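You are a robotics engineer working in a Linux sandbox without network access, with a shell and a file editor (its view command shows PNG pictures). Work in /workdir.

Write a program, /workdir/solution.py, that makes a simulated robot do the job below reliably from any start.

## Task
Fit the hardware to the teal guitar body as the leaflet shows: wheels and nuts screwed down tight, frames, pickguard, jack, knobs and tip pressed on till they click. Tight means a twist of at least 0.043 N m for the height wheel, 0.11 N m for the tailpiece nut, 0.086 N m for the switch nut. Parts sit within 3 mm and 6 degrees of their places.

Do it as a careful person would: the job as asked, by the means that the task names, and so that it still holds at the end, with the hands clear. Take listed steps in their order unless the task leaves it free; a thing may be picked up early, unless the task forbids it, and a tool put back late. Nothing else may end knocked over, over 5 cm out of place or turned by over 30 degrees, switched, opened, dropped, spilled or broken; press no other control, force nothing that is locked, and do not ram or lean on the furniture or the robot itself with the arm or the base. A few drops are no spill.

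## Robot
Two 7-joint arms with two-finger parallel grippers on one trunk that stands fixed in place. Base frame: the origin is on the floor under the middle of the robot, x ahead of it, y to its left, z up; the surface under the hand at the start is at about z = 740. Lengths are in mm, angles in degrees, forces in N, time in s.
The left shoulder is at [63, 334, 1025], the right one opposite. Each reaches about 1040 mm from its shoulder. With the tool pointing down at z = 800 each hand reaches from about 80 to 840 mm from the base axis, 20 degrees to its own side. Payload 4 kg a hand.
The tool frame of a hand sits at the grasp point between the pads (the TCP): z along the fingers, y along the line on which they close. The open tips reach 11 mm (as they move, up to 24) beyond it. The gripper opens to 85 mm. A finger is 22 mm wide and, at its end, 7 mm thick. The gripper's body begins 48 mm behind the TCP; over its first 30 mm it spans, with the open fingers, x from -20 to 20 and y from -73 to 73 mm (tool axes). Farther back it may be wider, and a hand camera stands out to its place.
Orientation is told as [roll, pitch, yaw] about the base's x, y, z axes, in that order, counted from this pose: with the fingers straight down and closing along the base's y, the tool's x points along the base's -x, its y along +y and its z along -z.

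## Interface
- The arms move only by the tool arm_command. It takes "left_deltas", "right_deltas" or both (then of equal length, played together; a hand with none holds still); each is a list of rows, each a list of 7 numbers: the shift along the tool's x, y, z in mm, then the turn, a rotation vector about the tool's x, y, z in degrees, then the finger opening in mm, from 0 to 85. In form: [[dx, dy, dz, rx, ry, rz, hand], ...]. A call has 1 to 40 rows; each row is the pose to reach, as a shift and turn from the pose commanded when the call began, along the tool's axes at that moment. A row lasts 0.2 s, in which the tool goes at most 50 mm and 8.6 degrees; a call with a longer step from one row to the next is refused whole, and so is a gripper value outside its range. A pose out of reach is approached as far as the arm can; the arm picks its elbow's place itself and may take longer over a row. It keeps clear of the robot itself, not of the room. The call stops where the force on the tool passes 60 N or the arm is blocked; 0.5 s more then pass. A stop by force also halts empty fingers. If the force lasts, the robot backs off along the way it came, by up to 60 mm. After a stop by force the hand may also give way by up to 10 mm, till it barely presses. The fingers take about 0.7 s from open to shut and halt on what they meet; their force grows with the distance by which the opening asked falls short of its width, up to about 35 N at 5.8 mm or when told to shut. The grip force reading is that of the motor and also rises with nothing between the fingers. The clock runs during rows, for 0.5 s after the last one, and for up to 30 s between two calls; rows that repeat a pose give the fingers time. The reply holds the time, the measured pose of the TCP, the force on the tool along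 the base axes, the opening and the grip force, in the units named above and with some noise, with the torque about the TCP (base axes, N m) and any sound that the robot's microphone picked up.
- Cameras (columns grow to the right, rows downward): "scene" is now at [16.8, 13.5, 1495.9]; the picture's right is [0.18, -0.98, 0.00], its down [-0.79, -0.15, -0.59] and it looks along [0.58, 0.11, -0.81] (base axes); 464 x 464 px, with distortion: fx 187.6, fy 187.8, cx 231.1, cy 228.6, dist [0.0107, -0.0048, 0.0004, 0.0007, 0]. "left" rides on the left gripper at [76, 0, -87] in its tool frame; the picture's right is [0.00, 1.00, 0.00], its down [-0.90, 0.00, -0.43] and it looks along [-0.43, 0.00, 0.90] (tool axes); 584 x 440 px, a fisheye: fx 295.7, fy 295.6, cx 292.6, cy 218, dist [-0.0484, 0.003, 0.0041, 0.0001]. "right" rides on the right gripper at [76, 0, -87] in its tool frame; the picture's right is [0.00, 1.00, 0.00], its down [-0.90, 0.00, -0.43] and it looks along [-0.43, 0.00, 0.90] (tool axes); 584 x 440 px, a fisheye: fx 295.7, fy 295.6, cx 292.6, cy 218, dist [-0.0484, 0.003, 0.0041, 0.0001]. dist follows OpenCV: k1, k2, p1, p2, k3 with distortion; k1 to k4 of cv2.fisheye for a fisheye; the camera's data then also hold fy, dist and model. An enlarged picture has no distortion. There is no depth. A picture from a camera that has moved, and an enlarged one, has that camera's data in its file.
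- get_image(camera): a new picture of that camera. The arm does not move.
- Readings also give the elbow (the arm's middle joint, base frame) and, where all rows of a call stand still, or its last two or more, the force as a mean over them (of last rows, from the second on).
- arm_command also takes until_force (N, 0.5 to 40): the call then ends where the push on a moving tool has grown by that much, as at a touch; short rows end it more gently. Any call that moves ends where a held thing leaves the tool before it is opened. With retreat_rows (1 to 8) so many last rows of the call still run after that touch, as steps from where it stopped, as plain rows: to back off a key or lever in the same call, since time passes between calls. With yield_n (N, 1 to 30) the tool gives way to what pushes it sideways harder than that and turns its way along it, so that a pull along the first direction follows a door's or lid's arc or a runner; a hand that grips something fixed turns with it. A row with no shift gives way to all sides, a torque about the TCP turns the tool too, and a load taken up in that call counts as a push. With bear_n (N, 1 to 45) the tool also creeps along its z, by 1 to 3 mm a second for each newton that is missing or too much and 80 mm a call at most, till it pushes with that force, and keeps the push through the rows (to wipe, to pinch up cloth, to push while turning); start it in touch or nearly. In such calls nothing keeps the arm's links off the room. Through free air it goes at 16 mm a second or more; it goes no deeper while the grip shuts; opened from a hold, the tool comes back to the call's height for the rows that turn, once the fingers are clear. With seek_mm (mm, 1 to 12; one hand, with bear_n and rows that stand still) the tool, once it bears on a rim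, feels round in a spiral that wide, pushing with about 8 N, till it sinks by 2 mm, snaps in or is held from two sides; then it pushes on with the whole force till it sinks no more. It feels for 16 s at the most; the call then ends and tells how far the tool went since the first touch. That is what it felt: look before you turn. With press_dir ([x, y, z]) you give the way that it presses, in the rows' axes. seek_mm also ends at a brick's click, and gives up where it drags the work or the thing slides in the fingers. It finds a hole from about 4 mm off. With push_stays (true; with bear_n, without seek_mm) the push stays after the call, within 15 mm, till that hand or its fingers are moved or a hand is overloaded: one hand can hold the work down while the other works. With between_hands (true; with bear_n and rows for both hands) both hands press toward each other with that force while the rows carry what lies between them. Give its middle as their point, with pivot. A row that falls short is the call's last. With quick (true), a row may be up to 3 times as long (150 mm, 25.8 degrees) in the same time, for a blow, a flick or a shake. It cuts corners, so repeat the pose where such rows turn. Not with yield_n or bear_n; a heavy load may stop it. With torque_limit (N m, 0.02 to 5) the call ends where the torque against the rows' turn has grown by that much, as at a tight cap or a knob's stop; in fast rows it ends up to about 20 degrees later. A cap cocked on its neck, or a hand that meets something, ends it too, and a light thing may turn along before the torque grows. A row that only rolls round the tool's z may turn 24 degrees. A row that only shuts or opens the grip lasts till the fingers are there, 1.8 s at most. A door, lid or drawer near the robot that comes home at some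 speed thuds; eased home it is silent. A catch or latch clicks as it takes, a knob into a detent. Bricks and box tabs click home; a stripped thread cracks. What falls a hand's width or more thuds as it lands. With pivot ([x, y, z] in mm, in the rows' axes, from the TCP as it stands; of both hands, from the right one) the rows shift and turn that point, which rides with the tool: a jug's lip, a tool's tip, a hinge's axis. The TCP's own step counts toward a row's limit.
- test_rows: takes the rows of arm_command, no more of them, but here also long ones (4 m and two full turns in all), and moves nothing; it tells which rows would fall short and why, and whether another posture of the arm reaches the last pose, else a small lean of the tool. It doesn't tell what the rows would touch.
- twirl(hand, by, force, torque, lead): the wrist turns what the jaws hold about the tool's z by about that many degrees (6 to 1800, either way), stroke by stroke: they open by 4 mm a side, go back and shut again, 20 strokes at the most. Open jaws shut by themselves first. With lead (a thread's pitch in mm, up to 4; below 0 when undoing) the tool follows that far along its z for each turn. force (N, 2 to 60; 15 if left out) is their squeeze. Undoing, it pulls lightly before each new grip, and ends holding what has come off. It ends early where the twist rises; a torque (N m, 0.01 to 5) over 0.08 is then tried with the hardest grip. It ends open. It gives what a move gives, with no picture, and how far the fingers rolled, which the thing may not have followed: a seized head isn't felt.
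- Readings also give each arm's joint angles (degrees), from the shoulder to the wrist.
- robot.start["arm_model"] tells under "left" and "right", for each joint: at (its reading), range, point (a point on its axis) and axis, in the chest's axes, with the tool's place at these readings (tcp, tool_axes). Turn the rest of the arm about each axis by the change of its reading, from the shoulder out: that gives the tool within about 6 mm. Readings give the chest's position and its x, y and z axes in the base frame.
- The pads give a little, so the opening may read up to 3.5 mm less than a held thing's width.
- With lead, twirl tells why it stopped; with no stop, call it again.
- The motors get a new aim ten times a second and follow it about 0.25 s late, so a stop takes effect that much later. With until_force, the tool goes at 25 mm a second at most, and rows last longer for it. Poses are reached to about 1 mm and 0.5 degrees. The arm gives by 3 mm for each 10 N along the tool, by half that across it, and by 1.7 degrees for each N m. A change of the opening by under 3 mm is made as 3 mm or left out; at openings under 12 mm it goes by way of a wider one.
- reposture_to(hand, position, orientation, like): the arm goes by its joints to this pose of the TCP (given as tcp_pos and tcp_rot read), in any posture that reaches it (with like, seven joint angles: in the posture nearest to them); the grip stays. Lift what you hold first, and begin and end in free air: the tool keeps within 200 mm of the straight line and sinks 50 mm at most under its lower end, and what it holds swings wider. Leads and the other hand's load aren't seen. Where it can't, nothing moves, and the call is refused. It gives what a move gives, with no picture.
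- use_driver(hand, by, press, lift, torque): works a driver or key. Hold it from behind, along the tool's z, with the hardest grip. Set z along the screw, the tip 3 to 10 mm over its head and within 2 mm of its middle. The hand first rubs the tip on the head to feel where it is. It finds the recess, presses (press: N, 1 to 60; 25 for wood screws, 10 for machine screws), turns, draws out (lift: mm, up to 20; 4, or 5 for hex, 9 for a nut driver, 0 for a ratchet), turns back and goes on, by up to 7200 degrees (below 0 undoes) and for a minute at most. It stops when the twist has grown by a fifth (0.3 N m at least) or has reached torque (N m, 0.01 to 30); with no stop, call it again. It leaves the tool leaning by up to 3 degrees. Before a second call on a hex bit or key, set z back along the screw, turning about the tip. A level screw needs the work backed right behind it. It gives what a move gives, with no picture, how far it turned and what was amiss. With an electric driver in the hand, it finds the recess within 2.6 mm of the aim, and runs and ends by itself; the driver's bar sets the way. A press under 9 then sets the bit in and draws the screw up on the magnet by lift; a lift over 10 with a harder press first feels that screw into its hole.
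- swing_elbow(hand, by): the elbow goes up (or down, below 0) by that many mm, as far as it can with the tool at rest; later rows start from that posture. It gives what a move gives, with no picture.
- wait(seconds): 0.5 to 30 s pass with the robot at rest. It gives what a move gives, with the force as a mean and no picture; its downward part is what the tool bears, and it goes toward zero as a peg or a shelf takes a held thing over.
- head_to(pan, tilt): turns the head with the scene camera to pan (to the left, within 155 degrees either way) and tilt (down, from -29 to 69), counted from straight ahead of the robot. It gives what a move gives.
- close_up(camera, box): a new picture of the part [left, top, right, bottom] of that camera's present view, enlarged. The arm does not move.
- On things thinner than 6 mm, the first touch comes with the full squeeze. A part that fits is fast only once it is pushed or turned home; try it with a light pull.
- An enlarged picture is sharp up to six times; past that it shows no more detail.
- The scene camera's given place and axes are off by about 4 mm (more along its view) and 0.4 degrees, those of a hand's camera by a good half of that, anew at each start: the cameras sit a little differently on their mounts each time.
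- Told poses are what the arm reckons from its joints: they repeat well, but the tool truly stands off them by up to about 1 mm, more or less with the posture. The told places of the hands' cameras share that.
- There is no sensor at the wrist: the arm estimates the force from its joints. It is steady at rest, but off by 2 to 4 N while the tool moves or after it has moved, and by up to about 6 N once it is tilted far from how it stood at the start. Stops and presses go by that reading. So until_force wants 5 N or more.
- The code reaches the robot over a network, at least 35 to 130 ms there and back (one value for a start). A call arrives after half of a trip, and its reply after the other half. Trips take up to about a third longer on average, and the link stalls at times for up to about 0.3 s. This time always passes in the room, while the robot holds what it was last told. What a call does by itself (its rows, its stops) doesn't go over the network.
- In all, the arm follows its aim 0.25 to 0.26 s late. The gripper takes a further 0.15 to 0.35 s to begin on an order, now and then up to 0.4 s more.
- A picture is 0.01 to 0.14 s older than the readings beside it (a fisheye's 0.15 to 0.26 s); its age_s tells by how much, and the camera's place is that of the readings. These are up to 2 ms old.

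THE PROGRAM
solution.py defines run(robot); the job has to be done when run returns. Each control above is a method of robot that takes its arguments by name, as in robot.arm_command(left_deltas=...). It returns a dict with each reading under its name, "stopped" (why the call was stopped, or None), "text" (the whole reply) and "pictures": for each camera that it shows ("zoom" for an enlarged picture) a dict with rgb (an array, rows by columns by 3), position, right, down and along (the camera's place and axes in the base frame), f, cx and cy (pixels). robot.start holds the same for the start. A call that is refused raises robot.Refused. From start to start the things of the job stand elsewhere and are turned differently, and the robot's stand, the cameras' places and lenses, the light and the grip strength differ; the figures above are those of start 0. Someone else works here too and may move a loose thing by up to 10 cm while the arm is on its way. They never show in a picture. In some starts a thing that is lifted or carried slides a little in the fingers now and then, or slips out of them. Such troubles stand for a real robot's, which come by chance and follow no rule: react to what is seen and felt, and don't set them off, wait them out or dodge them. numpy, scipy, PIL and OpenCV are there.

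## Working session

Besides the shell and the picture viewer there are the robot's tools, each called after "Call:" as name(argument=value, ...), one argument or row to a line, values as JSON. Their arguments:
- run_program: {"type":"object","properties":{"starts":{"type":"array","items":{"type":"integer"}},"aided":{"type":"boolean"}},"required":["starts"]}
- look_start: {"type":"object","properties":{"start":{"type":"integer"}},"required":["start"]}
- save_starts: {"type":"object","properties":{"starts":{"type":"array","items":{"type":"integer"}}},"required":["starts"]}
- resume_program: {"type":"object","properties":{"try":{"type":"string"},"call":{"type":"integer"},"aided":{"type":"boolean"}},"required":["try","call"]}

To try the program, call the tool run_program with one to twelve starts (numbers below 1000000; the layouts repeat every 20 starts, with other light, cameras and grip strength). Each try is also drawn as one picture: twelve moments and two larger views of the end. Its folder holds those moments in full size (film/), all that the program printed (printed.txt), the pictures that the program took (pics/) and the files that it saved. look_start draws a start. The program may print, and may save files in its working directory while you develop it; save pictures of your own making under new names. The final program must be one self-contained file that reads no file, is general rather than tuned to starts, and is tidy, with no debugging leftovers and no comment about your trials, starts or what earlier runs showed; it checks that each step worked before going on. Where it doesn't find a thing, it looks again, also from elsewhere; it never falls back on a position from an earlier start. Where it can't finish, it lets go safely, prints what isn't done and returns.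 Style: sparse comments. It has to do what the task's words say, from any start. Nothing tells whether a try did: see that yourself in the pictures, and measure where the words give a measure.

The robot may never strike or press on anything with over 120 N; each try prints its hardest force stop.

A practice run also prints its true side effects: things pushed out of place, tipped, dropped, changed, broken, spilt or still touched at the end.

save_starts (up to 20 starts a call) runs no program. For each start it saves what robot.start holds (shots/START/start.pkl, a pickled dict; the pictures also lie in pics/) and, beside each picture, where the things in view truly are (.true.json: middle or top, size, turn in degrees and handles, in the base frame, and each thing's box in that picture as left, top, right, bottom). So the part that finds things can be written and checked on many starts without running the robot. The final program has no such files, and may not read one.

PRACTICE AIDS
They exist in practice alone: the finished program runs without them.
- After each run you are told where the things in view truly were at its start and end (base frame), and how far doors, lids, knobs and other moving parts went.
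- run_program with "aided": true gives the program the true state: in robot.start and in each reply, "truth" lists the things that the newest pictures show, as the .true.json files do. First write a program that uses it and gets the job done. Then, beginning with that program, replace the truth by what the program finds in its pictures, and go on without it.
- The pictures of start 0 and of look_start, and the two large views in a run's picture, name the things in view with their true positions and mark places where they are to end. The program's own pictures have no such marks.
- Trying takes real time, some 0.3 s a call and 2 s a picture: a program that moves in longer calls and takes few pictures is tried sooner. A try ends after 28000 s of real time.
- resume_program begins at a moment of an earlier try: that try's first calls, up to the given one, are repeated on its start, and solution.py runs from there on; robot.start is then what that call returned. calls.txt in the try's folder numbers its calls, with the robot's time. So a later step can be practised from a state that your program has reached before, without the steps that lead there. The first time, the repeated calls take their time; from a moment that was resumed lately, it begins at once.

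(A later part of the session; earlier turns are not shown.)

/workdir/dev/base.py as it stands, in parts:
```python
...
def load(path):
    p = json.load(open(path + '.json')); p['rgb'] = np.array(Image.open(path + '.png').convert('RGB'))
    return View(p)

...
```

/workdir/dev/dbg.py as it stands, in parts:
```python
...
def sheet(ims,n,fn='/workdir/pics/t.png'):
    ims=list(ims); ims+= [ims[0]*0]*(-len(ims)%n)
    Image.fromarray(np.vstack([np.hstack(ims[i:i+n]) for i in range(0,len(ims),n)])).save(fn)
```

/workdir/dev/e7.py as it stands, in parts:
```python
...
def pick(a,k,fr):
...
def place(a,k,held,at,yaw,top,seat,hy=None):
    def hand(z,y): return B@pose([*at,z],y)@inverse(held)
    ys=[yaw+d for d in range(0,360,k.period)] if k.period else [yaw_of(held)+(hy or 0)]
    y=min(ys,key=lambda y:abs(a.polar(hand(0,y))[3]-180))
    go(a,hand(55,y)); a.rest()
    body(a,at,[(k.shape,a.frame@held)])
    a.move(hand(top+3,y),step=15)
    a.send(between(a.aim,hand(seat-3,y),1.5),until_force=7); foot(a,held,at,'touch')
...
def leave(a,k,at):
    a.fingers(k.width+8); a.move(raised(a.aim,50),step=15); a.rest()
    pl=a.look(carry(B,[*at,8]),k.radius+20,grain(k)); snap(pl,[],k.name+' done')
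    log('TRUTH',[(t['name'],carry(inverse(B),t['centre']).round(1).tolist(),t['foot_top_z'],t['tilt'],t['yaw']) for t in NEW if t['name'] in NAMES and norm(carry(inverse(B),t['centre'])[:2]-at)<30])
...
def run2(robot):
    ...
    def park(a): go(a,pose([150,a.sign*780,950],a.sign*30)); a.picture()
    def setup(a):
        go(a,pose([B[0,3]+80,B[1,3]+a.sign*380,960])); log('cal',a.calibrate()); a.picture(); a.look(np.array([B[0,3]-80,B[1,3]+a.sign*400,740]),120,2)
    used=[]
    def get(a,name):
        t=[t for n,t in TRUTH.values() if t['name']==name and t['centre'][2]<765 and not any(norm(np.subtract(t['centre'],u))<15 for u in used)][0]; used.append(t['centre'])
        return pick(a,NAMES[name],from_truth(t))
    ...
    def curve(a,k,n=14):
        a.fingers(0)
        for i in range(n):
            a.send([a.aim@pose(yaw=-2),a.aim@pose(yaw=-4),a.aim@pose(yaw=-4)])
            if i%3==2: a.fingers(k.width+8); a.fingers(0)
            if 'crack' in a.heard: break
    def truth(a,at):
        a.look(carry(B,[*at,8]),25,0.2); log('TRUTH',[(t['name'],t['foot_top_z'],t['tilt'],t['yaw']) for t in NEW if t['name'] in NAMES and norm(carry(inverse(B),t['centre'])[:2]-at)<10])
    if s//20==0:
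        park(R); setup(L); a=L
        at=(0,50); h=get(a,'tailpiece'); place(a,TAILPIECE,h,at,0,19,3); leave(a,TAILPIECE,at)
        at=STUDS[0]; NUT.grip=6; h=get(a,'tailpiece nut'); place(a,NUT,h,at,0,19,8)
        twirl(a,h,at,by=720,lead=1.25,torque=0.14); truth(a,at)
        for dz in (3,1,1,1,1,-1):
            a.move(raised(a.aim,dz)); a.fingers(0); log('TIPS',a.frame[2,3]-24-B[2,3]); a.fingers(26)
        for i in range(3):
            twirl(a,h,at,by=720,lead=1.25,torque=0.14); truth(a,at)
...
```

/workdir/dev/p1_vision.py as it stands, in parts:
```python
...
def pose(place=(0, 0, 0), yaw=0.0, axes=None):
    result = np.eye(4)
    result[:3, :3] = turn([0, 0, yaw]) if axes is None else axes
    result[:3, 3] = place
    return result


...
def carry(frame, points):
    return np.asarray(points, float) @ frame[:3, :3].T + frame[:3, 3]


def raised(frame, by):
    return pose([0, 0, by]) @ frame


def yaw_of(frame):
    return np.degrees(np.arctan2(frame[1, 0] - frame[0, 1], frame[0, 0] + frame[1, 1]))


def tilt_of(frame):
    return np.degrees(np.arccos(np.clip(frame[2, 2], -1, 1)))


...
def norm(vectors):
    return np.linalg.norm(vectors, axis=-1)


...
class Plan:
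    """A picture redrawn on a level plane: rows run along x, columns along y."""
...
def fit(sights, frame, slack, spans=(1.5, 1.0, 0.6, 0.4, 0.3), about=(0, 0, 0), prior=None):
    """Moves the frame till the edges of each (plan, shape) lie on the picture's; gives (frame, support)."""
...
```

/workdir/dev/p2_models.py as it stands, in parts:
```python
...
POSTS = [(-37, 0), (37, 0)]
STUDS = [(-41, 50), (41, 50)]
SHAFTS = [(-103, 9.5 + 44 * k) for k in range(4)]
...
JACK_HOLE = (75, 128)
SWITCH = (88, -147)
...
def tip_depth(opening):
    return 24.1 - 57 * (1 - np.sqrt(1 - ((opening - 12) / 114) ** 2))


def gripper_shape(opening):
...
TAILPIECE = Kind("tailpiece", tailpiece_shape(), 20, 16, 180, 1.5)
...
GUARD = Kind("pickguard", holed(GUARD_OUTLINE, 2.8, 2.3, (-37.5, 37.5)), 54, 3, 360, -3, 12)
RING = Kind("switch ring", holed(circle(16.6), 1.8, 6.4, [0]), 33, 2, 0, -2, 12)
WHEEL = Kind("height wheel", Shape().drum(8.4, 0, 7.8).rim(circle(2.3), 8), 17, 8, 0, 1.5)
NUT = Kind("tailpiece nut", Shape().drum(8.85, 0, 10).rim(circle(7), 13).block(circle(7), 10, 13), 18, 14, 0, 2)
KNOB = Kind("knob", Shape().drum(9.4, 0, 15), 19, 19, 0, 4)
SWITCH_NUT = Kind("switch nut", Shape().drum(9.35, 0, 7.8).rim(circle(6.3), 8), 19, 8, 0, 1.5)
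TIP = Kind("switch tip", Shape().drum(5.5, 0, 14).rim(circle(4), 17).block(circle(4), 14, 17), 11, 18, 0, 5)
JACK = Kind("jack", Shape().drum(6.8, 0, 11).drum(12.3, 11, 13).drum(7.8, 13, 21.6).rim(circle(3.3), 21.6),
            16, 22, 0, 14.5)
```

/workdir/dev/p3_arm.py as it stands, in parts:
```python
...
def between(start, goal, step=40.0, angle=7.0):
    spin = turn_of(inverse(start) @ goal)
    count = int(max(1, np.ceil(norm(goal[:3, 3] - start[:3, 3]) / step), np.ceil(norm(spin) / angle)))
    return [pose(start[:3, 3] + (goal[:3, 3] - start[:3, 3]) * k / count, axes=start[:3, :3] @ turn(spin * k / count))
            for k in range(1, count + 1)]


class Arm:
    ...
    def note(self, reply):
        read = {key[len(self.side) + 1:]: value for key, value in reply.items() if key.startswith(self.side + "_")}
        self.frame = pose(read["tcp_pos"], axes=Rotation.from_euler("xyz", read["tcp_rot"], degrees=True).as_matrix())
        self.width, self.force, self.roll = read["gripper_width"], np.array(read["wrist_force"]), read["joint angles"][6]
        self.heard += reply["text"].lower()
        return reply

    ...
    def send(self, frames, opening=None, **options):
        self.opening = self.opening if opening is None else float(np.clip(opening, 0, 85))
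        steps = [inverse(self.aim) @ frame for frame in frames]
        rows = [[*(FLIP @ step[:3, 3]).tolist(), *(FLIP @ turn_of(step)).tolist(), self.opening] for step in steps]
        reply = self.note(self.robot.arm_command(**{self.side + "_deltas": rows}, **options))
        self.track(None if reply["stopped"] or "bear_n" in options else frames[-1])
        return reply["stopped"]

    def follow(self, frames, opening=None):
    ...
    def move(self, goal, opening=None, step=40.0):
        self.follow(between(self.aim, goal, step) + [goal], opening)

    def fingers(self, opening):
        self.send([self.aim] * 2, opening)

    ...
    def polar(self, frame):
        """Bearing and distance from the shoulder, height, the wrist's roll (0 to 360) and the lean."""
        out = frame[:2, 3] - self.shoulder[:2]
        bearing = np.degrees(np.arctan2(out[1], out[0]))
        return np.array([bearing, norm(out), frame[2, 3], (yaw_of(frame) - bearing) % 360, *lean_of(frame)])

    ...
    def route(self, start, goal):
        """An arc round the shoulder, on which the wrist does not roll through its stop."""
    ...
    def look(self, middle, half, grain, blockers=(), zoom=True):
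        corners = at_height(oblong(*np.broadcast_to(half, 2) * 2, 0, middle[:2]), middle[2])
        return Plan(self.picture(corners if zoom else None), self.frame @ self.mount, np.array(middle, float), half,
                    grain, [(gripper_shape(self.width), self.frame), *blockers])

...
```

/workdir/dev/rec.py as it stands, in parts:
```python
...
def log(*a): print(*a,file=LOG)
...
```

```bash
cd /workdir/runs; grep -E '#(48|49|51|52) ' 012_start9/log.txt | cut -c1-160; f(){ grep -E 'HELD|FOOT|TRUTH|until|bear|twirl' | cut -c1-240; };  grep -A100 '#55' 012_start29/log.txt | f; tail -5 012_start49/log.txt | cut -c1-200; grep -A100 'HELD switch nut' 012_start69/log.txt | cut -c1-220 | sed -n '6,42p'; grep -A100 'HELD switch tip' 012_start69/log.txt | f
```

```text
  #48 131.5 l  2r w26 > 456.9 181.9 829.9 | 0.0 0.4 -0.5 F 0.0 1.0 1.1 Mz 0.12 w 26.8 0.0 q7 123.1
  #49 132.4 l  2r w26 > 456.8 182.2 834.6 | 0.0 0.3 -0.5 F 0.2 0.0 -1.0 Mz 0.01 w 26.8 0.1 q7 123.4
  #51 135.8 l  2r w26 > 457.6 182.2 839.3 | 0.1 0.1 -0.4 F 0.1 0.5 -0.1 Mz -0.06 w 26.0 0.0 q7 123.6
  #52 136.7 l  2r w26 > 456.8 182.2 835.6 | 0.1 0.1 -0.5 F 0.5 0.6 1.5 Mz -0.01 w 26.0 0.1 q7 123.3
HELD knob 0.67 [ -0.17   0.   -27.68] [-0.  0. 94.] -> [  0.12   0.38 -27.68] [-0.21  0.36 94.  ]
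  #70 184.2 l  12r w0 until_force=7 > 395.4 141.3 826.2 | 0.2 -0.3 -0.2 F -0.5 -0.2 1.7 Mz 0.18 w 18.6 40.3 q7 79.7 stopped in row 7 (left hand): TOUCH
FOOT touch [ 1.55  0.05 10.97]
  #71 190.8 l  30r w0 until_force=30 > 395.6 141.4 811.8 | 0.1 -0.6 0.0 F 0.4 0.7 2.4 Mz 0.18 w 18.6 40.6 q7 79.1 heard: snap stopped in row 30 (left hand): TOUCH
FOOT press30 [ 1.83  0.14 -3.43]
HELD knob 0.63 [  0.12   0.38 -27.68] [-0.21  0.36 94.  ] -> [  0.56   0.48 -27.66] [-0.01  0.02 94.  ]
TRUTH [('gold dome knob', [-102.1, 9.8, 11.4], [790.0, 809.0], 0, 0.0)]
HELD knob 0.81 [  0.36   0.   -27.5 ] [   0.09   -0.17 -149.  ] -> [  0.52   0.05 -27.57] [  -0.14   -0.33 -149.  ]
  #91 229.5 l  12r w0 until_force=7 > 394.6 185.3 826.6 | 0.1 -0.2 0.0 F 1.0 -0.4 1.0 Mz 0.15 w 18.6 41.6 q7 82.6 stopped in row 6 (left hand): TOUCH
FOOT touch [ 0.43 -0.12 11.51]
  #92 235.8 l  30r w0 until_force=30 > 394.9 185.6 811.8 | -0.1 -0.4 0.0 F 0.6 -0.2 2.6 Mz 0.28 w 17.9 40.7 q7 82.2 heard: snap stopped in row 28 (left hand): TOUCH
FOOT press30 [ 0.78  0.12 -3.29]
HELD knob 0.72 [  0.52   0.05 -27.57] [  -0.14   -0.33 -149.  ] -> [  1.    -0.19 -27.54] [   0.16   -0.35 -149.  ]
TRUTH [('gold dome knob', [-102.8, 54.0, 11.5], [790.0, 809.0], 0, 133.0)]
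HELD knob 0.82 [  0.19   0.   -27.89] [-0.14 -0.03 63.2 ] -> [  0.61   0.1  -27.94] [ 0.18 -0.02 63.2 ]
  #112 272.1 l  13r w0 until_force=7 > 394.8 229.5 819.0 | -0.3 -0.1 0.3 F -0.4 0.0 0.6 Mz 0.32 w 18.6 39.9 q7 86.7 stopped in row 13 (left hand): TOUCH
FOOT touch [ 0.49 -0.52  4.07]
  #113 276.8 l  30r w0 until_force=30 > 395.1 229.4 811.6 | -0.1 -0.2 0.3 F -0.7 0.1 1.6 Mz 0.33 w 18.6 40.7 q7 86.4 heard: snap stopped in row 21 (left hand): TOUCH
FOOT press30 [ 0.83 -0.52 -3.33]
HELD knob 0.77 [  0.61   0.1  -27.94] [ 0.18 -0.02 63.2 ] -> [  1.24   0.22 -28.1 ] [ 0.11 -0.4  63.2 ]
TRUTH [('gold dome knob', [-102.9, 97.5, 13.0], [791.0, 810.0], 0, -29.0)]
  File "solution.py", line 665, in get
    t=[t for n,t in TRUTH.values() if t['name']==name and t['centre'][2]<765 and not any(norm(np.subtract(t['centre'],u))<15 for u in used)][0]; used.append(t['centre'])
      ~~~~~~~~~~~~~~~~~~~~~~~~~~~~~~~~~~~~~~~~~~~~~~~~~~~~~~~~~~~~~~~~~~~~~~~~~~~~~~~~~~~~~~~~~~~~~~~~~~~~~~~~~~~~~~~~~~~~~~~~~~~~~~~~~~~~~~^^^
IndexError: list index out of range

  #39 59.2 r  19r w0 until_force=7 > 586.3 -15.3 820.6 | 0.6 -0.1 -0.1 F -0.2 -0.2 2.4 Mz 0.14 w 20.0 45.1 q7 150.5 stopped in row 18 (right hand): TOUCH
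FOOT touch [ 0.35 -0.15  7.54]
  #40 124.3 r twirl by=1200 lead=1 torque=0.11 > 585.7 -15.1 817.5 | -0.7 -0.4 49.9 F 0.0 -1.0 1.1 Mz 0.04 w 30.7 0.1 q7 -141.7 fingers rolled: 1030.0 strokes: 6
FOOT twirl [ 0.27 -0.51  4.45]
TRUTH [('switch ring', [787.0, 789.0], 0, -19.0), ('switch nut', [792.0, 800.0], 0, 150.0)]
  #42 196.1 r twirl by=1200 lead=1 torque=0.11 > 585.5 -14.9 815.9 | -1.1 -0.7 29.6 F -1.1 -0.7 -0.5 Mz 0.11 w 30.3 0.0 q7 -161.5 fingers rolled: 920.0 strokes: 6
FOOT twirl [ 0.12 -0.46  2.85]
TRUTH [('switch ring', [787.0, 789.0], 0, -19.0), ('switch nut', [789.0, 797.0], 0, -54.0)]
  #44 230.8 r twirl by=1200 lead=1 torque=0.11 > 585.9 -14.9 815.1 | 0.5 1.2 -170.0 F 0.5 -0.4 -1.0 Mz 0.06 w 29.2 0.0 q7 -22.2 fingers rolled: 193.0 strokes: 4 stopped: the twist at the wrist rose to the torque asked fo
FOOT twirl [1.13 0.14 2.05]
TRUTH [('switch ring', [787.0, 789.0], 0, -19.0), ('switch nut', [789.0, 797.0], 0, 102.0)]
  #46 232.2 r  2r w0 > 585.9 -14.9 815.2 | 0.6 1.2 -170.0 F 0.5 -0.4 -1.1 Mz 0.07 w 19.2 45.2 q7 -22.2
  #47 233.3 r  3r w0 > 585.9 -14.9 815.2 | 0.6 1.2 -173.7 F 0.5 -0.9 -1.1 Mz 0.15 w 19.2 45.2 q7 -25.5
  #48 234.5 r  3r w0 > 585.9 -14.9 815.2 | 0.5 1.2 -177.5 F 0.1 -0.6 -0.4 Mz 0.24 w 19.2 44.6 q7 -28.7
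  #49 235.6 r  3r w0 > 585.8 -15.0 815.2 | 0.4 1.4 178.7 F 0.4 -1.3 0.3 Mz 0.17 w 19.6 44.3 q7 -32.0
  #50 236.8 r  2r w27 > 585.9 -14.9 815.2 | 0.4 1.4 178.2 F 0.2 -0.7 0.0 Mz 0.02 w 27.4 0.0 q7 -32.5
  #51 238.3 r  2r w0 > 585.8 -15.0 815.2 | 0.4 1.4 178.2 F -0.1 -1.1 0.1 Mz 0.05 w 19.6 45.1 q7 -32.5
  #52 239.5 r  3r w0 > 585.8 -15.0 815.2 | 0.3 1.4 174.6 F -0.6 -1.2 0.6 Mz 0.36 w 19.6 44.2 q7 -35.6
  #53 240.6 r  3r w0 > 585.8 -15.0 815.2 | 0.3 1.4 170.5 F 1.0 -0.5 -0.6 Mz 0.3 w 19.6 45.3 q7 -39.1
  #54 241.8 r  3r w0 > 585.8 -15.1 815.1 | -0.1 1.6 166.5 F 0.9 -1.0 -0.7 Mz 0.36 w 19.6 44.9 q7 -42.3
  #55 243.1 r  2r w27 > 585.8 -15.1 815.2 | -0.1 1.6 166.0 F 0.5 -1.0 -0.6 Mz 0.04 w 27.8 0.0 q7 -42.8
  #56 244.6 r  2r w0 > 585.8 -15.1 815.2 | -0.1 1.6 166.0 F -0.1 -1.4 0.1 Mz 0.04 w 19.6 45.2 q7 -42.8
  #57 245.8 r  3r w0 > 585.6 -15.1 815.2 | -0.1 1.6 162.6 F 0.1 -0.7 -1.0 Mz 0.41 w 19.6 44.7 q7 -45.9
  #58 246.9 r  3r w0 > 585.7 -15.0 815.2 | -0.2 1.5 158.7 F -0.9 -0.4 -0.1 Mz 0.27 w 20.0 44.7 q7 -49.2
  #59 248.1 r  3r w0 > 585.7 -15.0 815.2 | -0.2 1.5 154.5 F 0.1 -0.1 -1.4 Mz 0.37 w 20.0 45.2 q7 -52.8
  #60 249.4 r  2r w27 > 585.7 -15.1 815.2 | -0.2 1.5 153.9 F 0.0 0.0 -1.1 Mz 0.12 w 26.6 0.0 q7 -53.3
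  #61 250.8 r  2r w0 > 585.7 -15.0 815.2 | -0.2 1.5 153.9 F 0.6 0.3 -1.1 Mz 0.12 w 20.0 45.1 q7 -53.3
  #62 251.9 r  3r w0 > 585.6 -15.0 815.2 | -0.2 1.5 150.4 F 0.2 0.4 -0.9 Mz 0.31 w 20.0 44.6 q7 -56.4
  #63 253.1 r  3r w0 > 585.6 -14.9 815.2 | -0.3 1.5 146.4 F 0.9 0.1 -0.6 Mz 0.23 w 19.6 44.7 q7 -59.8
  #64 254.2 r  3r w0 > 585.6 -15.0 815.2 | -0.6 1.1 142.5 F 1.8 -0.5 -0.5 Mz 0.16 w 19.6 45.0 q7 -62.9
  #65 255.6 r  2r w27 > 585.5 -15.0 815.3 | -0.6 1.1 142.1 F 1.3 -0.8 -0.4 Mz 0.05 w 27.4 0.1 q7 -63.2
  #66 256.9 r  2r w0 > 585.5 -15.0 815.3 | -0.6 1.1 142.1 F 1.0 -0.8 0.6 Mz 0.04 w 19.6 44.9 q7 -63.2
  #67 258.1 r  3r w0 > 585.6 -15.0 815.3 | -0.5 1.1 138.7 F 0.9 -0.5 -1.0 Mz 0.24 w 19.2 44.8 q7 -66.2
  #68 259.2 r  3r w0 > 585.7 -15.0 815.3 | -0.5 1.1 134.7 F 0.8 -1.7 -1.2 Mz 0.47 w 19.6 44.6 q7 -69.7
  #69 260.5 r  2r w27 > 585.6 -15.0 815.3 | -0.5 1.1 134.1 F 1.2 -0.7 -1.2 Mz 0.16 w 27.4 0.0 q7 -70.3
  #70 262.1 r  5r w27 > 586.5 -15.0 865.0 | -0.7 1.2 134.1 F 1.3 -0.8 -0.1 Mz 0.02 w 27.4 0.0 q7 -70.7
  #71 263.1 r wait seconds=0.5 > 586.4 -14.9 865.0 | -0.7 1.2 134.1 F 1.2 -0.6 -0.1 Mz 0.01 w 27.4 0.1 q7 -70.7
```

View /workdir/runs/012_start29/sheet1.png

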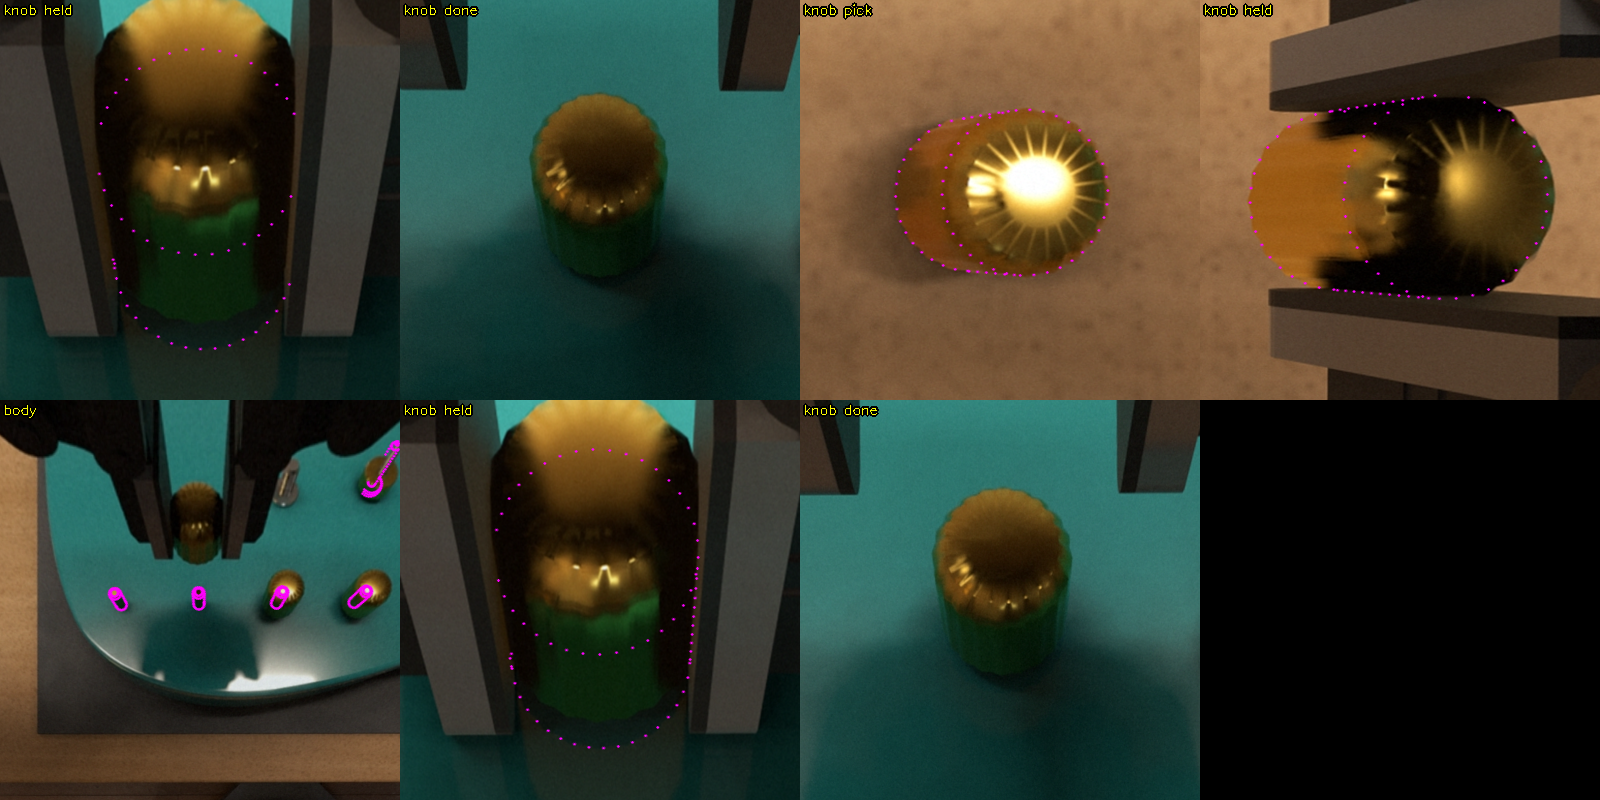

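```bash
cd /workdir/runs; tail -12 012_start29/log.txt | cut -c1-200; tail -7 012_start69/log.txt | head -3| cut -c1-250; cat ../shots/9/pics/*right*.true.json | head -c 1200
```

```text
  #109 266.5 l wait seconds=0.5 > 394.1 230.0 870.5 | -0.4 -0.2 -0.2 F 0.0 0.0 1.6 Mz 0.36 w 18.6 41.0 q7 88.8
BODY 0.55 0.41 [498.9  133.47 787.17] [ 0.   -0.1   0.55] [394.97 229.97 786.99]
  #111 268.9 l  4r w0 > 394.2 230.0 832.1 | -0.3 0.0 0.3 F -1.4 0.8 0.1 Mz 0.06 w 18.6 40.9 q7 87.0
  #112 272.1 l  13r w0 until_force=7 > 394.8 229.5 819.0 | -0.3 -0.1 0.3 F -0.4 0.0 0.6 Mz 0.32 w 18.6 39.9 q7 86.7 stopped in row 13 (left hand): TOUCH
FOOT touch [ 0.49 -0.52  4.07]
  #113 276.8 l  30r w0 until_force=30 > 395.1 229.4 811.6 | -0.1 -0.2 0.3 F -0.7 0.1 1.6 Mz 0.33 w 18.6 40.7 q7 86.4 heard: snap stopped in row 21 (left hand): TOUCH
FOOT press30 [ 0.83 -0.52 -3.33]
HELD knob 0.77 [  0.61   0.1  -27.94] [ 0.18 -0.02 63.2 ] -> [  1.24   0.22 -28.1 ] [ 0.11 -0.4  63.2 ]
  #115 278.9 l  2r w27 > 394.2 230.0 811.8 | -0.1 -0.2 0.3 F -1.4 -0.6 -0.4 Mz 0.23 w 27.7 0.0 q7 86.3 heard: pop
  #116 280.4 l  5r w27 > 393.9 230.4 861.1 | -0.1 -0.2 0.3 F -1.5 -1.1 -1.0 Mz 0.31 w 27.7 0.0 q7 88.2
  #117 281.5 l wait seconds=0.5 > 393.9 230.4 861.3 | -0.1 -0.2 0.3 F -1.6 -1.2 -1.1 Mz 0.31 w 27.7 0.0 q7 88.2
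TRUTH [('gold dome knob', [-102.9, 97.5, 13.0], [791.0, 810.0], 0, -29.0)]
  File "solution.py", line 707, in run2
    h=get(a,'switch tip'); place(a,TIP,h,at,0,24,10); press(a,h,at); leave(a,TIP,at)
  File "solution.py", line 665, in get
{"time_s": 0.0, "things": [{"name": "cream pickup", "centre": [415.0, -266.0, 753.0], "size": [36.0, 68.0, 26.0], "yaw": -179.0, "tilt": 0, "foot_top_z": [740.0, 765.0], "box": [111, 159, 158, 189]}, {"name": "black pickup", "centre": [344.0, -254.0, 753.0], "size": [36.0, 68.0, 26.0], "yaw": -176.0, "tilt": 0, "foot_top_z": [740.0, 765.0], "box": [110, 111, 162, 147]}, {"name": "guitar bridge", "centre": [480.0, 604.0, 747.0], "size": [15.0, 88.0, 14.0], "yaw": -7.0, "tilt": 0, "foot_top_z": [740.0, 754.0], "box": [556, 207, 576, 219]}, {"name": "tailpiece", "centre": [357.0, 528.0, 748.0], "size": [20.0, 104.0, 16.0], "yaw": -85.0, "tilt": 0, "foot_top_z": [740.0, 756.0], "box": [550, 129, 574, 185]}, {"name": "control plate", "centre": [621.0, 502.0, 753.0], "size": [166.0, 32.0, 2.0], "yaw": -60.0, "tilt": 0, "foot_top_z": [752.0, 754.0], "box": [498, 250, 549, 293]}, {"name": "switch ring", "centre": [712.0, -207.0, 753.0], "size": [33.0, 33.0, 2.0], "yaw": -109.0, "tilt": 0, "foot_top_z": [752.0, 754.0], "box": [190, 314, 207, 328]}, {"name": "pickup frame", "centre": [490.0, -162.0, 744.0], "size": [46.0, 89.0, 8.0], "yaw": -87.0, "tilt": 0, "foot_top_z": [740.0, 748.0], "bo
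```

```bash
cd /workdir/dev; grep TRUTH ../runs/012_start69/log.txt | tail -1
python - <<'EOF'
s=open('e7.py').read()
s=s[:s.index('    if s//20==0:')]
s=s.replace("a.look(np.array([B[0,3]-80,B[1,3]+a.sign*400,740]),120,2)","[a.look(np.array([B[0,3]+x,B[1,3]+a.sign*380,740]),130,2) for x in (-80,80,220) if a is R]")
s+='''    def screw(a,k,at,tips,off,span,turns,squeeze):
        yaw0=0 if off else a.polar(a.frame)[0]+180
        def hand(t): return pose(carry(B,[*at,tips+tip_depth(k.width)]),yaw0+t)@pose([off,0,0])
        wide=k.width+7
        a.fingers(wide); a.follow(a.route(a.aim,hand(0))); a.follow([hand(t) for t in np.linspace(0,span/2,int(span/16)+2)])
        n=int(np.ceil(span/23.5)); ang=np.linspace(0,span,n+1).tolist()
        one=[[0,0,0,0,0,t,squeeze] for t in ang]+[[0,0,0,0,0,t,wide] for t in ang[::-1]]
        per=40//len(one); done=0
        while done<turns*360:
            a.note(robot.arm_command(**{a.side+'_deltas':one*per},pivot=[off,0,0])); done+=per*span; truth(a,at)
        for i in range(5):
            a.fingers(0); a.send([hand(span/2-t) for t in (4,8,12,16,20,24,24,24)]); y=yaw_of(a.frame); a.fingers(wide); log('SPRING',y-yaw_of(a.frame)); a.move(hand(span/2)); truth(a,at)
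    def push(a,k,at,top,yaw,opening=0):
        a.fingers(k.width+6); g=pose(carry(B,[*at,top+5+tip_depth(opening)]),yaw)
        a.move(raised(a.aim,g[2,3]-a.aim[2,3]),step=10); a.move(g,opening)
        a.send(between(a.aim,raised(a.aim,-30),1),until_force=30); log('PUSHED',a.frame[2,3]-tip_depth(opening)-B[2,3])
        a.move(raised(a.aim,50)); a.fingers(40); truth(a,at)
    if s//20==0:
        park(R); setup(L); a=L
        at=(0,50); h=get(a,'tailpiece'); place(a,TAILPIECE,h,at,0,19,3); leave(a,TAILPIECE,at)
        at=STUDS[0]; h=get(a,'tailpiece nut'); place(a,NUT,h,at,0,19,8)
        screw(a,NUT,at,12,-7.5,66,7.2,0); leave(a,NUT,at)
    if s//20==1:
        park(R); setup(L); a=L
        at=POSTS[0]; h=get(a,'height wheel'); place(a,WHEEL,h,at,0,25,2)
        screw(a,WHEEL,at,3.5,0,200,3,14.5); leave(a,WHEEL,at)
        for at in SHAFTS[:2]:
            h=get(a,'gold dome knob'); place(a,KNOB,h,at,0,14,2,hy=0); push(a,KNOB,at,33,0)
    if s//20==2:
        park(L); setup(R); a=R
        at=(-78,-104.5); h=get(a,'pickguard'); place(a,GUARD,h,at,90,11,6); push(a,GUARD,at,11,yaw_of(a.aim))
        at=(-70,25); h=get(a,'output jack'); place(a,JACK,h,at,0,0,0,hy=0); leave(a,JACK,at); park(R); setup(L); a=L
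        h=pick(a,JACK,B@pose([*at,0])); at=JACK_HOLE; place(a,JACK,h,at,0,0,-11); push(a,JACK,at,13,0)
    if s//20==3:
        park(L); setup(R); a=R; at=SWITCH
        h=get(a,'switch ring'); place(a,RING,h,at,0,24,2); leave(a,RING,at)
        h=get(a,'switch nut'); place(a,SWITCH_NUT,h,at,0,24,2)
        screw(a,SWITCH_NUT,at,3.8,0,200,6,0); leave(a,SWITCH_NUT,at)
        h=get(a,'switch tip'); place(a,TIP,h,at,0,24,10); push(a,TIP,at,36,0)
'''
open('e8.py','w').write(s)
EOF
cat p1_vision.py p2_models.py p3_arm.py rec.py e8.py > ../solution.py
```

```text
    t=[t for n,t in TRUTH.values() if t['name']==name and t['centre'][2]<765 and not any(norm(np.subtract(t['centre'],u))<15 for u in used)][0]; used.append(t['centre'])
```

Call:
run_program(
  starts=[9,29,49,69],
  aided=true,
)

```text
start 9: the program ran to its end; ended at 77 s after 46 calls; force stops 0; side effects: none; picture: runs/013_start9/film.png
truly, at the start (base frame, mm): cream pickup middle [415.0, -266.0, 753.0], turned -179.0 degrees; black pickup middle [344.0, -254.0, 753.0], turned -176.0 degrees; guitar bridge middle [480.0, 604.0, 747.0], turned -7.0 degrees; tailpiece middle [357.0, 528.0, 748.0], turned -85.0 degrees; control plate middle [621.0, 502.0, 753.0], turned -60.0 degrees; switch ring middle [712.0, -207.0, 753.0], turned -109.0 degrees; pickup frame middle [490.0, -162.0, 744.0], turned -87.0 degrees; pickup frame middle [521.0, -246.0, 744.0], turned -60.0 degrees; height wheel middle [535.0, 591.0, 744.0], turned 116.0 degrees; tailpiece nut middle [486.0, 531.0, 747.0], turned -169.0 degrees; height wheel middle [363.0, 476.0, 744.0], turned -100.0 degrees; tailpiece nut middle [354.0, 438.0, 747.0], turned 107.0 degrees; gold dome knob middle [710.0,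 544.0, 749.0], turned -86.0 degrees; gold dome knob middle [528.0, 407.0, 749.0], turned 31.0 degrees; gold dome knob middle [445.0, 454.0, 749.0], turned -117.0 degrees; gold dome knob middle [401.0, 428.0, 749.0], turned -146.0 degrees
truly, at the end (base frame, mm): cream pickup middle [415.0, -266.0, 753.0], turned -179.0 degrees; black pickup middle [344.0, -254.0, 753.0], turned -176.0 degrees; guitar bridge middle [480.0, 604.0, 747.0], turned -7.0 degrees; tailpiece middle [498.0, 182.0, 798.0], turned -91.0 degrees; control plate middle [621.0, 502.0, 753.0], turned -60.0 degrees; switch ring middle [712.0, -207.0, 753.0], turned -109.0 degrees; pickup frame middle [521.0, -246.0, 744.0], turned -60.0 degrees; height wheel middle [535.0, 591.0, 744.0], turned 116.0 degrees; tailpiece nut middle [457.0, 182.0, 811.0], turned -84.0 degrees; height wheel middle [363.0, 476.0, 744.0], turned -100.0 degrees; tailpiece nut middle [354.0, 438.0, 747.0], turned 107.0 degrees; gold dome knob middle [710.0, 544.0, 749.0], turned -86.0 degrees; gold dome knob middle [528.0, 407.0, 749.0], turned 31.0 degrees; gold dome knob middle [445.0, 454.0, 749.0], turned -117.0 degrees; gold dome knob middle [401.0, 428.0, 749.0], turned -146.0 degrees; switch nut middle [335.0, -320.0, 744.0], turned 13.0 degrees

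start 29: the program ran to its end; ended at 220 s after 105 calls; force stops 0; side effects: none; picture: runs/013_start29/film.png
truly, at the start (base frame, mm): cream pickup middle [415.0, -266.0, 753.0], turned -179.0 degrees; black pickup middle [345.0, -253.0, 753.0], turned -176.0 degrees; guitar bridge middle [479.0, 604.0, 747.0], turned -7.0 degrees; tailpiece middle [357.0, 528.0, 748.0], turned -85.0 degrees; control plate middle [621.0, 502.0, 753.0], turned -60.0 degrees; switch ring middle [712.0, -206.0, 753.0], turned -109.0 degrees; pickup frame middle [490.0, -162.0, 744.0], turned -87.0 degrees; pickup frame middle [521.0, -245.0, 744.0], turned -60.0 degrees; height wheel middle [535.0, 591.0, 744.0], turned 116.0 degrees; tailpiece nut middle [486.0, 531.0, 747.0], turned -169.0 degrees; height wheel middle [363.0, 476.0, 744.0], turned -100.0 degrees; tailpiece nut middle [354.0, 438.0, 747.0], turned 107.0 degrees; gold dome knob middle [710.0, 544.0, 749.0], turned -86.0 degrees; gold dome knob middle [528.0, 408.0, 749.0], turned 31.0 degrees; gold dome knob middle [445.0, 454.0, 749.0], turned -117.0 degrees; gold dome knob middle [401.0, 429.0, 749.0], turned -146.0 degrees
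truly, at the end (base frame, mm): cream pickup middle [415.0, -266.0, 753.0], turned -179.0 degrees; black pickup middle [345.0, -253.0, 753.0], turned -176.0 degrees; guitar bridge middle [479.0, 604.0, 747.0], turned -7.0 degrees; tailpiece middle [357.0, 528.0, 748.0], turned -85.0 degrees; control plate middle [621.0, 502.0, 753.0], turned -60.0 degrees; switch ring middle [712.0, -206.0, 753.0], turned -109.0 degrees; pickup frame middle [521.0, -245.0, 744.0], turned -60.0 degrees; height wheel middle [461.0, 132.0, 793.0], turned -154.0 degrees; tailpiece nut middle [486.0, 531.0, 747.0], turned -169.0 degrees; height wheel middle [363.0, 476.0, 744.0], turned -100.0 degrees; tailpiece nut middle [354.0, 438.0, 747.0], turned 107.0 degrees; gold dome knob middle [395.0, 142.0, 799.0], turned 2.0 degrees; gold dome knob middle [395.0, 186.0, 799.0], turned 121.0 degrees; gold dome knob middle [445.0, 454.0, 749.0], turned -117.0 degrees; gold dome knob middle [401.0, 429.0, 749.0], turned -146.0 degrees; switch nut middle [335.0, -320.0, 744.0], turned 13.0 degrees

start 49: the program ran to its end; ended at 10 s after 11 calls; force stops 0; side effects: none; picture: runs/013_start49/film.png
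truly, at the start (base frame, mm): cream pickup middle [415.0, -266.0, 753.0], turned -179.0 degrees; black pickup middle [344.0, -254.0, 753.0], turned -176.0 degrees; guitar bridge middle [480.0, 604.0, 747.0], turned -7.0 degrees; tailpiece middle [357.0, 528.0, 748.0], turned -85.0 degrees; control plate middle [621.0, 502.0, 753.0], turned -60.0 degrees; switch ring middle [712.0, -207.0, 753.0], turned -109.0 degrees; pickup frame middle [490.0, -162.0, 744.0], turned -87.0 degrees; pickup frame middle [521.0, -246.0, 744.0], turned -60.0 degrees; height wheel middle [535.0, 591.0, 744.0], turned 116.0 degrees; tailpiece nut middle [486.0, 531.0, 747.0], turned -169.0 degrees; height wheel middle [363.0, 476.0, 744.0], turned -100.0 degrees; tailpiece nut middle [354.0, 438.0, 747.0], turned 107.0 degrees; gold dome knob middle [710.0, 544.0, 749.0], turned -86.0 degrees; gold dome knob middle [528.0, 407.0, 749.0], turned 31.0 degrees; gold dome knob middle [445.0, 454.0, 749.0], turned -117.0 degrees; gold dome knob middle [401.0, 428.0, 749.0], turned -146.0 degrees
truly, at the end (base frame, mm): cream pickup middle [415.0, -266.0, 753.0], turned -179.0 degrees; black pickup middle [344.0, -254.0, 753.0], turned -176.0 degrees; guitar bridge middle [480.0, 604.0, 747.0], turned -7.0 degrees; tailpiece middle [357.0, 528.0, 748.0], turned -85.0 degrees; control plate middle [621.0, 502.0, 753.0], turned -60.0 degrees; switch ring middle [712.0, -207.0, 753.0], turned -109.0 degrees; pickup frame middle [490.0, -162.0, 744.0], turned -87.0 degrees; pickup frame middle [521.0, -246.0, 744.0], turned -60.0 degrees; height wheel middle [535.0, 591.0, 744.0], turned 116.0 degrees; tailpiece nut middle [486.0, 531.0, 747.0], turned -169.0 degrees; height wheel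 middle [363.0, 476.0, 744.0], turned -100.0 degrees; tailpiece nut middle [354.0, 438.0, 747.0], turned 107.0 degrees; gold dome knob middle [528.0, 407.0, 749.0], turned 31.0 degrees; gold dome knob middle [445.0, 454.0, 749.0], turned -117.0 degrees; gold dome knob middle [401.0, 428.0, 749.0], turned -146.0 degrees; switch nut middle [335.0, -320.0, 744.0], turned 13.0 degrees

start 69: the program ran to its end; ended at 36 s after 28 calls; force stops 0; side effects: none; picture: runs/013_start69/film.png
truly, at the start (base frame, mm): cream pickup middle [415.0, -266.0, 753.0], turned -179.0 degrees; black pickup middle [345.0, -253.0, 753.0], turned -176.0 degrees; guitar bridge middle [479.0, 604.0, 747.0], turned -7.0 degrees; tailpiece middle [357.0, 528.0, 748.0], turned -85.0 degrees; control plate middle [621.0, 502.0, 753.0], turned -60.0 degrees; switch ring middle [712.0, -206.0, 753.0], turned -109.0 degrees; pickup frame middle [490.0, -162.0, 744.0], turned -87.0 degrees; pickup frame middle [521.0, -245.0, 744.0], turned -60.0 degrees; height wheel middle [535.0, 591.0, 744.0], turned 116.0 degrees; tailpiece nut middle [486.0, 531.0, 747.0], turned -169.0 degrees; height wheel middle [363.0, 476.0, 744.0], turned -100.0 degrees; tailpiece nut middle [354.0, 438.0, 747.0], turned 107.0 degrees; gold dome knob middle [710.0, 544.0, 749.0], turned -86.0 degrees; gold dome knob middle [528.0, 408.0, 749.0], turned 31.0 degrees; gold dome knob middle [445.0, 454.0, 749.0], turned -117.0 degrees; gold dome knob middle [401.0, 429.0, 749.0], turned -146.0 degrees
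truly, at the end (base frame, mm): cream pickup middle [415.0, -266.0, 753.0], turned -179.0 degrees; black pickup middle [345.0, -253.0, 753.0], turned -176.0 degrees; guitar bridge middle [479.0, 604.0, 747.0], turned -7.0 degrees; tailpiece middle [357.0, 528.0, 748.0], turned -85.0 degrees; control plate middle [621.0, 502.0, 753.0], turned -60.0 degrees; switch ring middle [586.0, -15.0, 788.0], turned -19.0 degrees; pickup frame middle [490.0, -162.0, 744.0], turned -87.0 degrees; pickup frame middle [521.0, -245.0, 744.0], turned -60.0 degrees; height wheel middle [535.0, 591.0, 744.0], turned 116.0 degrees; tailpiece nut middle [486.0, 531.0, 747.0], turned -169.0 degrees; height wheel middle [363.0, 476.0, 744.0], turned -100.0 degrees; tailpiece nut middle [354.0, 438.0, 747.0], turned 107.0 degrees; gold dome knob middle [710.0, 544.0, 749.0], turned -86.0 degrees; gold dome knob middle [528.0, 408.0, 749.0], turned 31.0 degrees; gold dome knob middle [445.0, 454.0, 749.0], turned -117.0 degrees; gold dome knob middle [401.0, 429.0, 749.0], turned -146.0 degrees
```

```bash
cd /workdir/runs; f(){ grep -E 'HELD|FOOT|TRUTH|until|pivot|SPRING|PUSHED|heard|rror|Refused|Setback| 8r w0' | cut -c1-200; }; for s in 9 29 49 69; do echo == $s; cat 013_start$s/log.txt | f; done
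```

```text
== 9
HELD tailpiece 0.6 [ -0.02   0.   -25.41] [   0.31   -0.16 -179.82] -> [  0.02   0.17 -25.22] [  -0.44   -1.59 -179.54]
  #24 41.9 l  15r w0 until_force=7 > 498.8 182.6 815.6 | 0.9 0.2 179.4 F 0.1 -0.1 1.8 Mz 0.03 w 20.0 33.5 q7 -19.4 stopped in row 15 (left hand): TOUCH
FOOT touch [ 0.26 -0.39  3.28]
TRUTH [('tailpiece', [0.4, 49.6, 10.9], [790.0, 806.0], 0, -91.0)]
HELD tailpiece nut 0.8 [ -0.05   0.   -25.97] [-0.11 -0.09 10.9 ] -> [  0.5   -0.01 -25.97] [ 0.02  0.   10.9 ]
  #42 73.0 l  12r w0 until_force=7 > 456.9 182.1 829.4 | -0.2 0.1 -0.5 F -0.4 0.9 1.8 Mz 0.08 w 17.6 33.6 q7 124.5 stopped in row 8 (left hand): TOUCH
FOOT touch [ 0.36  0.05 16.09]
    a.note(robot.arm_command(**{a.side+'_deltas':one*per},pivot=[off,0,0])); done+=per*span; truth(a,at)
Refused: row 2 steps farther than a row can; nothing moved
== 29
HELD height wheel 0.85 [  0.09   0.   -25.99] [  0.15  -0.03 -64.1 ] -> [  0.24  -0.03 -25.87] [ -0.2  -0.3 -64.1]
  #24 45.2 l  20r w0 until_force=7 > 461.1 131.5 817.7 | 0.3 0.2 0.3 F -1.1 0.4 0.6 Mz 0.38 w 17.5 40.9 q7 117.4 stopped in row 18 (left hand): TOUCH
FOOT touch [0.66 0.07 4.22]
  #28 67.9 l  40r w24 pivot=[0, 0, 0] > 460.6 131.6 815.7 | 0.1 -0.1 -106.4 F -1.1 1.4 0.2 Mz 0.26 w 23.9 0.1 q7 -57.3
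TRUTH [('height wheel', [790.0, 798.0], 0, 174.0)]
  #30 81.2 l  40r w24 pivot=[0, 0, 0] > 460.6 131.8 815.2 | 0.2 0.0 -106.3 F -1.5 0.8 -0.2 Mz 0.28 w 23.9 0.0 q7 -57.4
TRUTH [('height wheel', [790.0, 798.0], 0, 141.0)]
  #32 94.8 l  40r w24 pivot=[0, 0, 0] > 460.6 131.8 815.1 | 0.2 -0.1 -106.2 F -1.7 0.1 0.1 Mz 0.11 w 24.3 0.0 q7 -57.3
TRUTH [('height wheel', [789.0, 797.0], 0, -154.0)]
  #35 98.5 l  8r w0 > 460.8 131.7 814.7 | 0.1 -0.1 -129.9 F -0.5 0.8 -0.3 Mz 0.42 w 17.5 41.3 q7 -38.0
SPRING 0.5999999999999943
TRUTH [('height wheel', [789.0, 797.0], 0, -154.0)]
  #40 105.0 l  8r w0 > 460.7 131.3 815.2 | -0.1 0.0 -130.0 F -0.9 0.3 0.8 Mz 0.48 w 17.5 40.8 q7 -38.4
SPRING 0.5
TRUTH [('height wheel', [789.0, 797.0], 0, -154.0)]
  #45 111.6 l  8r w0 > 460.7 131.5 815.0 | 0.1 0.1 -130.3 F -1.2 0.8 0.6 Mz 0.35 w 17.5 41.3 q7 -37.9
SPRING 0.0
TRUTH [('height wheel', [789.0, 797.0], 0, -154.0)]
  #50 118.1 l  8r w0 > 460.9 131.8 815.5 | 0.0 0.2 -130.1 F -2.6 -0.7 -0.5 Mz 0.42 w 17.5 40.5 q7 -38.1
SPRING 0.5998254668532752
TRUTH [('height wheel', [789.0, 797.0], 0, -154.0)]
  #55 124.7 l  8r w0 > 460.7 131.7 815.0 | -0.1 0.2 -130.2 F -1.2 -0.3 1.0 Mz 0.41 w 17.5 41.0 q7 -38.3
SPRING 0.6000000000000227
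TRUTH [('height wheel', [789.0, 797.0], 0, -154.0)]
TRUTH [('height wheel', [-36.6, 0.5, 5.4], [789.0, 797.0], 0, -154.0)]
HELD knob 0.66 [  0.17   0.   -28.39] [ 0.08  0.08 94.2 ] -> [  0.62  -0.16 -28.31] [ 0.52 -0.17 94.2 ]
  #76 159.6 l  13r w0 until_force=7 > 394.4 141.4 819.4 | -0.5 -0.4 -0.2 F -0.8 0.1 1.7 Mz 0.32 w 18.6 40.9 q7 148.5 stopped in row 13 (left hand): TOUCH
FOOT touch [ 0.5  -0.2   4.01]
  #80 170.4 l  30r w0 until_force=30 > 394.9 140.9 833.0 | -0.1 0.0 -0.2 F -0.6 1.2 1.5 Mz 0.22 w 0.0 30.9 q7 147.6 heard: snap stopped in row 30 (left hand): TOUCH
PUSHED 22.185417202054737
TRUTH [('gold dome knob', [790.0, 809.0], 0, 2.0)]
HELD knob 0.7 [ -0.22   0.   -28.2 ] [   0.04    0.13 -149.  ] -> [  0.22   0.01 -28.14] [   0.2     0.67 -149.  ]
  #98 207.5 l  13r w0 until_force=7 > 394.9 185.5 819.5 | -0.7 -0.1 -0.2 F -0.5 -0.1 1.8 Mz 0.18 w 18.6 40.6 q7 154.2 stopped in row 13 (left hand): TOUCH
FOOT touch [ 0.27 -0.15  4.2 ]
  #102 217.6 l  30r w0 until_force=30 > 395.6 185.2 832.8 | 0.0 -0.1 -0.2 F 0.0 -0.2 2.4 Mz 0.25 w 0.0 30.7 q7 152.6 heard: snap stopped in row 29 (left hand): TOUCH
PUSHED 21.684717702409557
TRUTH [('gold dome knob', [790.0, 809.0], 0, 121.0)]
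== 49
    t=[t for n,t in TRUTH.values() if t['name']==name and t['centre'][2]<765 and not any(norm(np.subtract(t['centre'],u))<15 for u in used)][0]; used.append(t['centre'])
IndexError: list index out of range
== 69
HELD switch ring 0.71 [ -0.1   0.  -21.2] [-0.17  0.12 71.  ] -> [ -0.2   -0.1  -21.09] [-0.35 -0.32 71.  ]
  #24 32.5 r  19r w0 until_force=7 > 585.8 -14.6 810.2 | 0.1 0.4 0.1 F -0.6 0.1 2.3 Mz 0.02 w 34.0 45.0 q7 149.5 stopped in row 19 (right hand): TOUCH
FOOT touch [-0.26  0.09  1.99]
TRUTH [('switch ring', [88.3, -147.2, 0.9], [787.0, 789.0], 0, -19.0)]
    t=[t for n,t in TRUTH.values() if t['name']==name and t['centre'][2]<765 and not any(norm(np.subtract(t['centre'],u))<15 for u in used)][0]; used.append(t['centre'])
IndexError: list index out of range
```

```bash
cd /workdir/dev; grep -B2 SPRING ../runs/013_start29/log.txt | grep -o 'Mz [-0-9.]*' | xargs
cat > t.py <<'EOF'
for f in ('p1_vision','p2_models','dbg'): exec(open(f+'.py').read())
ims=[]
Bs=pickle.load(open('bodies.pkl','rb'))
un=lambda p:{**p,'rgb':cv2.imdecode(p['rgb'],1)}
for s in (1,2):
    o=pickle.load(open(f'../runs/009_start{s}/out.pkl','rb'))
    for st in o['survey']:
        d=st[0]; pl=Plan(un(d['pic']),d['frame']@d['mount'],d['C'],np.array([200,280]),1.4,[(gripper_shape(85),d['frame'])])
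        print(d['C'],pl.eye,yaw_of(d['frame']),tilt_of(d['frame']))
        q=np.uint8(np.clip((pl.tone-[4,0,0])*[70,90,90]+[128,100,100],0,255)); bg=cv2.medianBlur(q,91)
        df=(q.astype(np.float32)-bg)/[70,90,90]
        e=norm(df/[0.45,0.13,0.2])
        ims+= [pl.rgb[::-1,::-1],np.uint8(np.clip(e*128,0,255)[...,None]*np.where(e[...,None]>1,[1,1,0],[1,1,1]))[::-1,::-1]]
sheet(ims,4)
EOF
python t.py
```

```text
Mz 0.42 Mz 0.23 Mz 0.48 Mz 0.28 Mz 0.35 Mz 0.14 Mz 0.42 Mz 0.17 Mz 0.41 Mz 0.23
[464.8  132.18 740.  ] [ 417.77  132.61 1078.36] 0.0 0.10000000000019954
[764.8  132.18 740.  ] [ 722.7    72.21 1081.98] 179.8463513225333 18.07338286450804
[ 464.8  -217.82  740.  ] [ 477.27 -227.02 1078.66] -179.70041611848723 6.2925982988287235
[ 764.8  -217.82  740.  ] [ 777.84 -226.   1079.97] 179.83982700465936 5.75568303626547
[464.8  532.18 740.  ] [ 448.99  547.73 1074.56] 0.32010262271737505 6.039932824143143
[764.8  532.18 740.  ] [ 777.15  522.59 1081.08] 179.97092446026764 5.966012087954422
[412.49 181.36 740.  ] [ 366.54  182.28 1078.  ] 0.1 0.10000000000019954
[712.49 181.36 740.  ] [ 675.3   115.53 1079.75] -179.8328774667974 17.79724735108465
[ 412.49 -168.64  740.  ] [ 427.36 -184.11 1079.02] -179.65559869526277 6.393139471349357
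[ 712.49 -168.64  740.  ] [ 725.4  -178.64 1079.33] 179.66969958792185 5.868860998500468
[412.49 581.36 740.  ] [ 396.89  602.58 1080.51] 0.24979976727891903 6.0191455423920655
[712.49 581.36 740.  ] [ 727.    567.74 1079.16] 179.71949650720939 6.183120810171776
```

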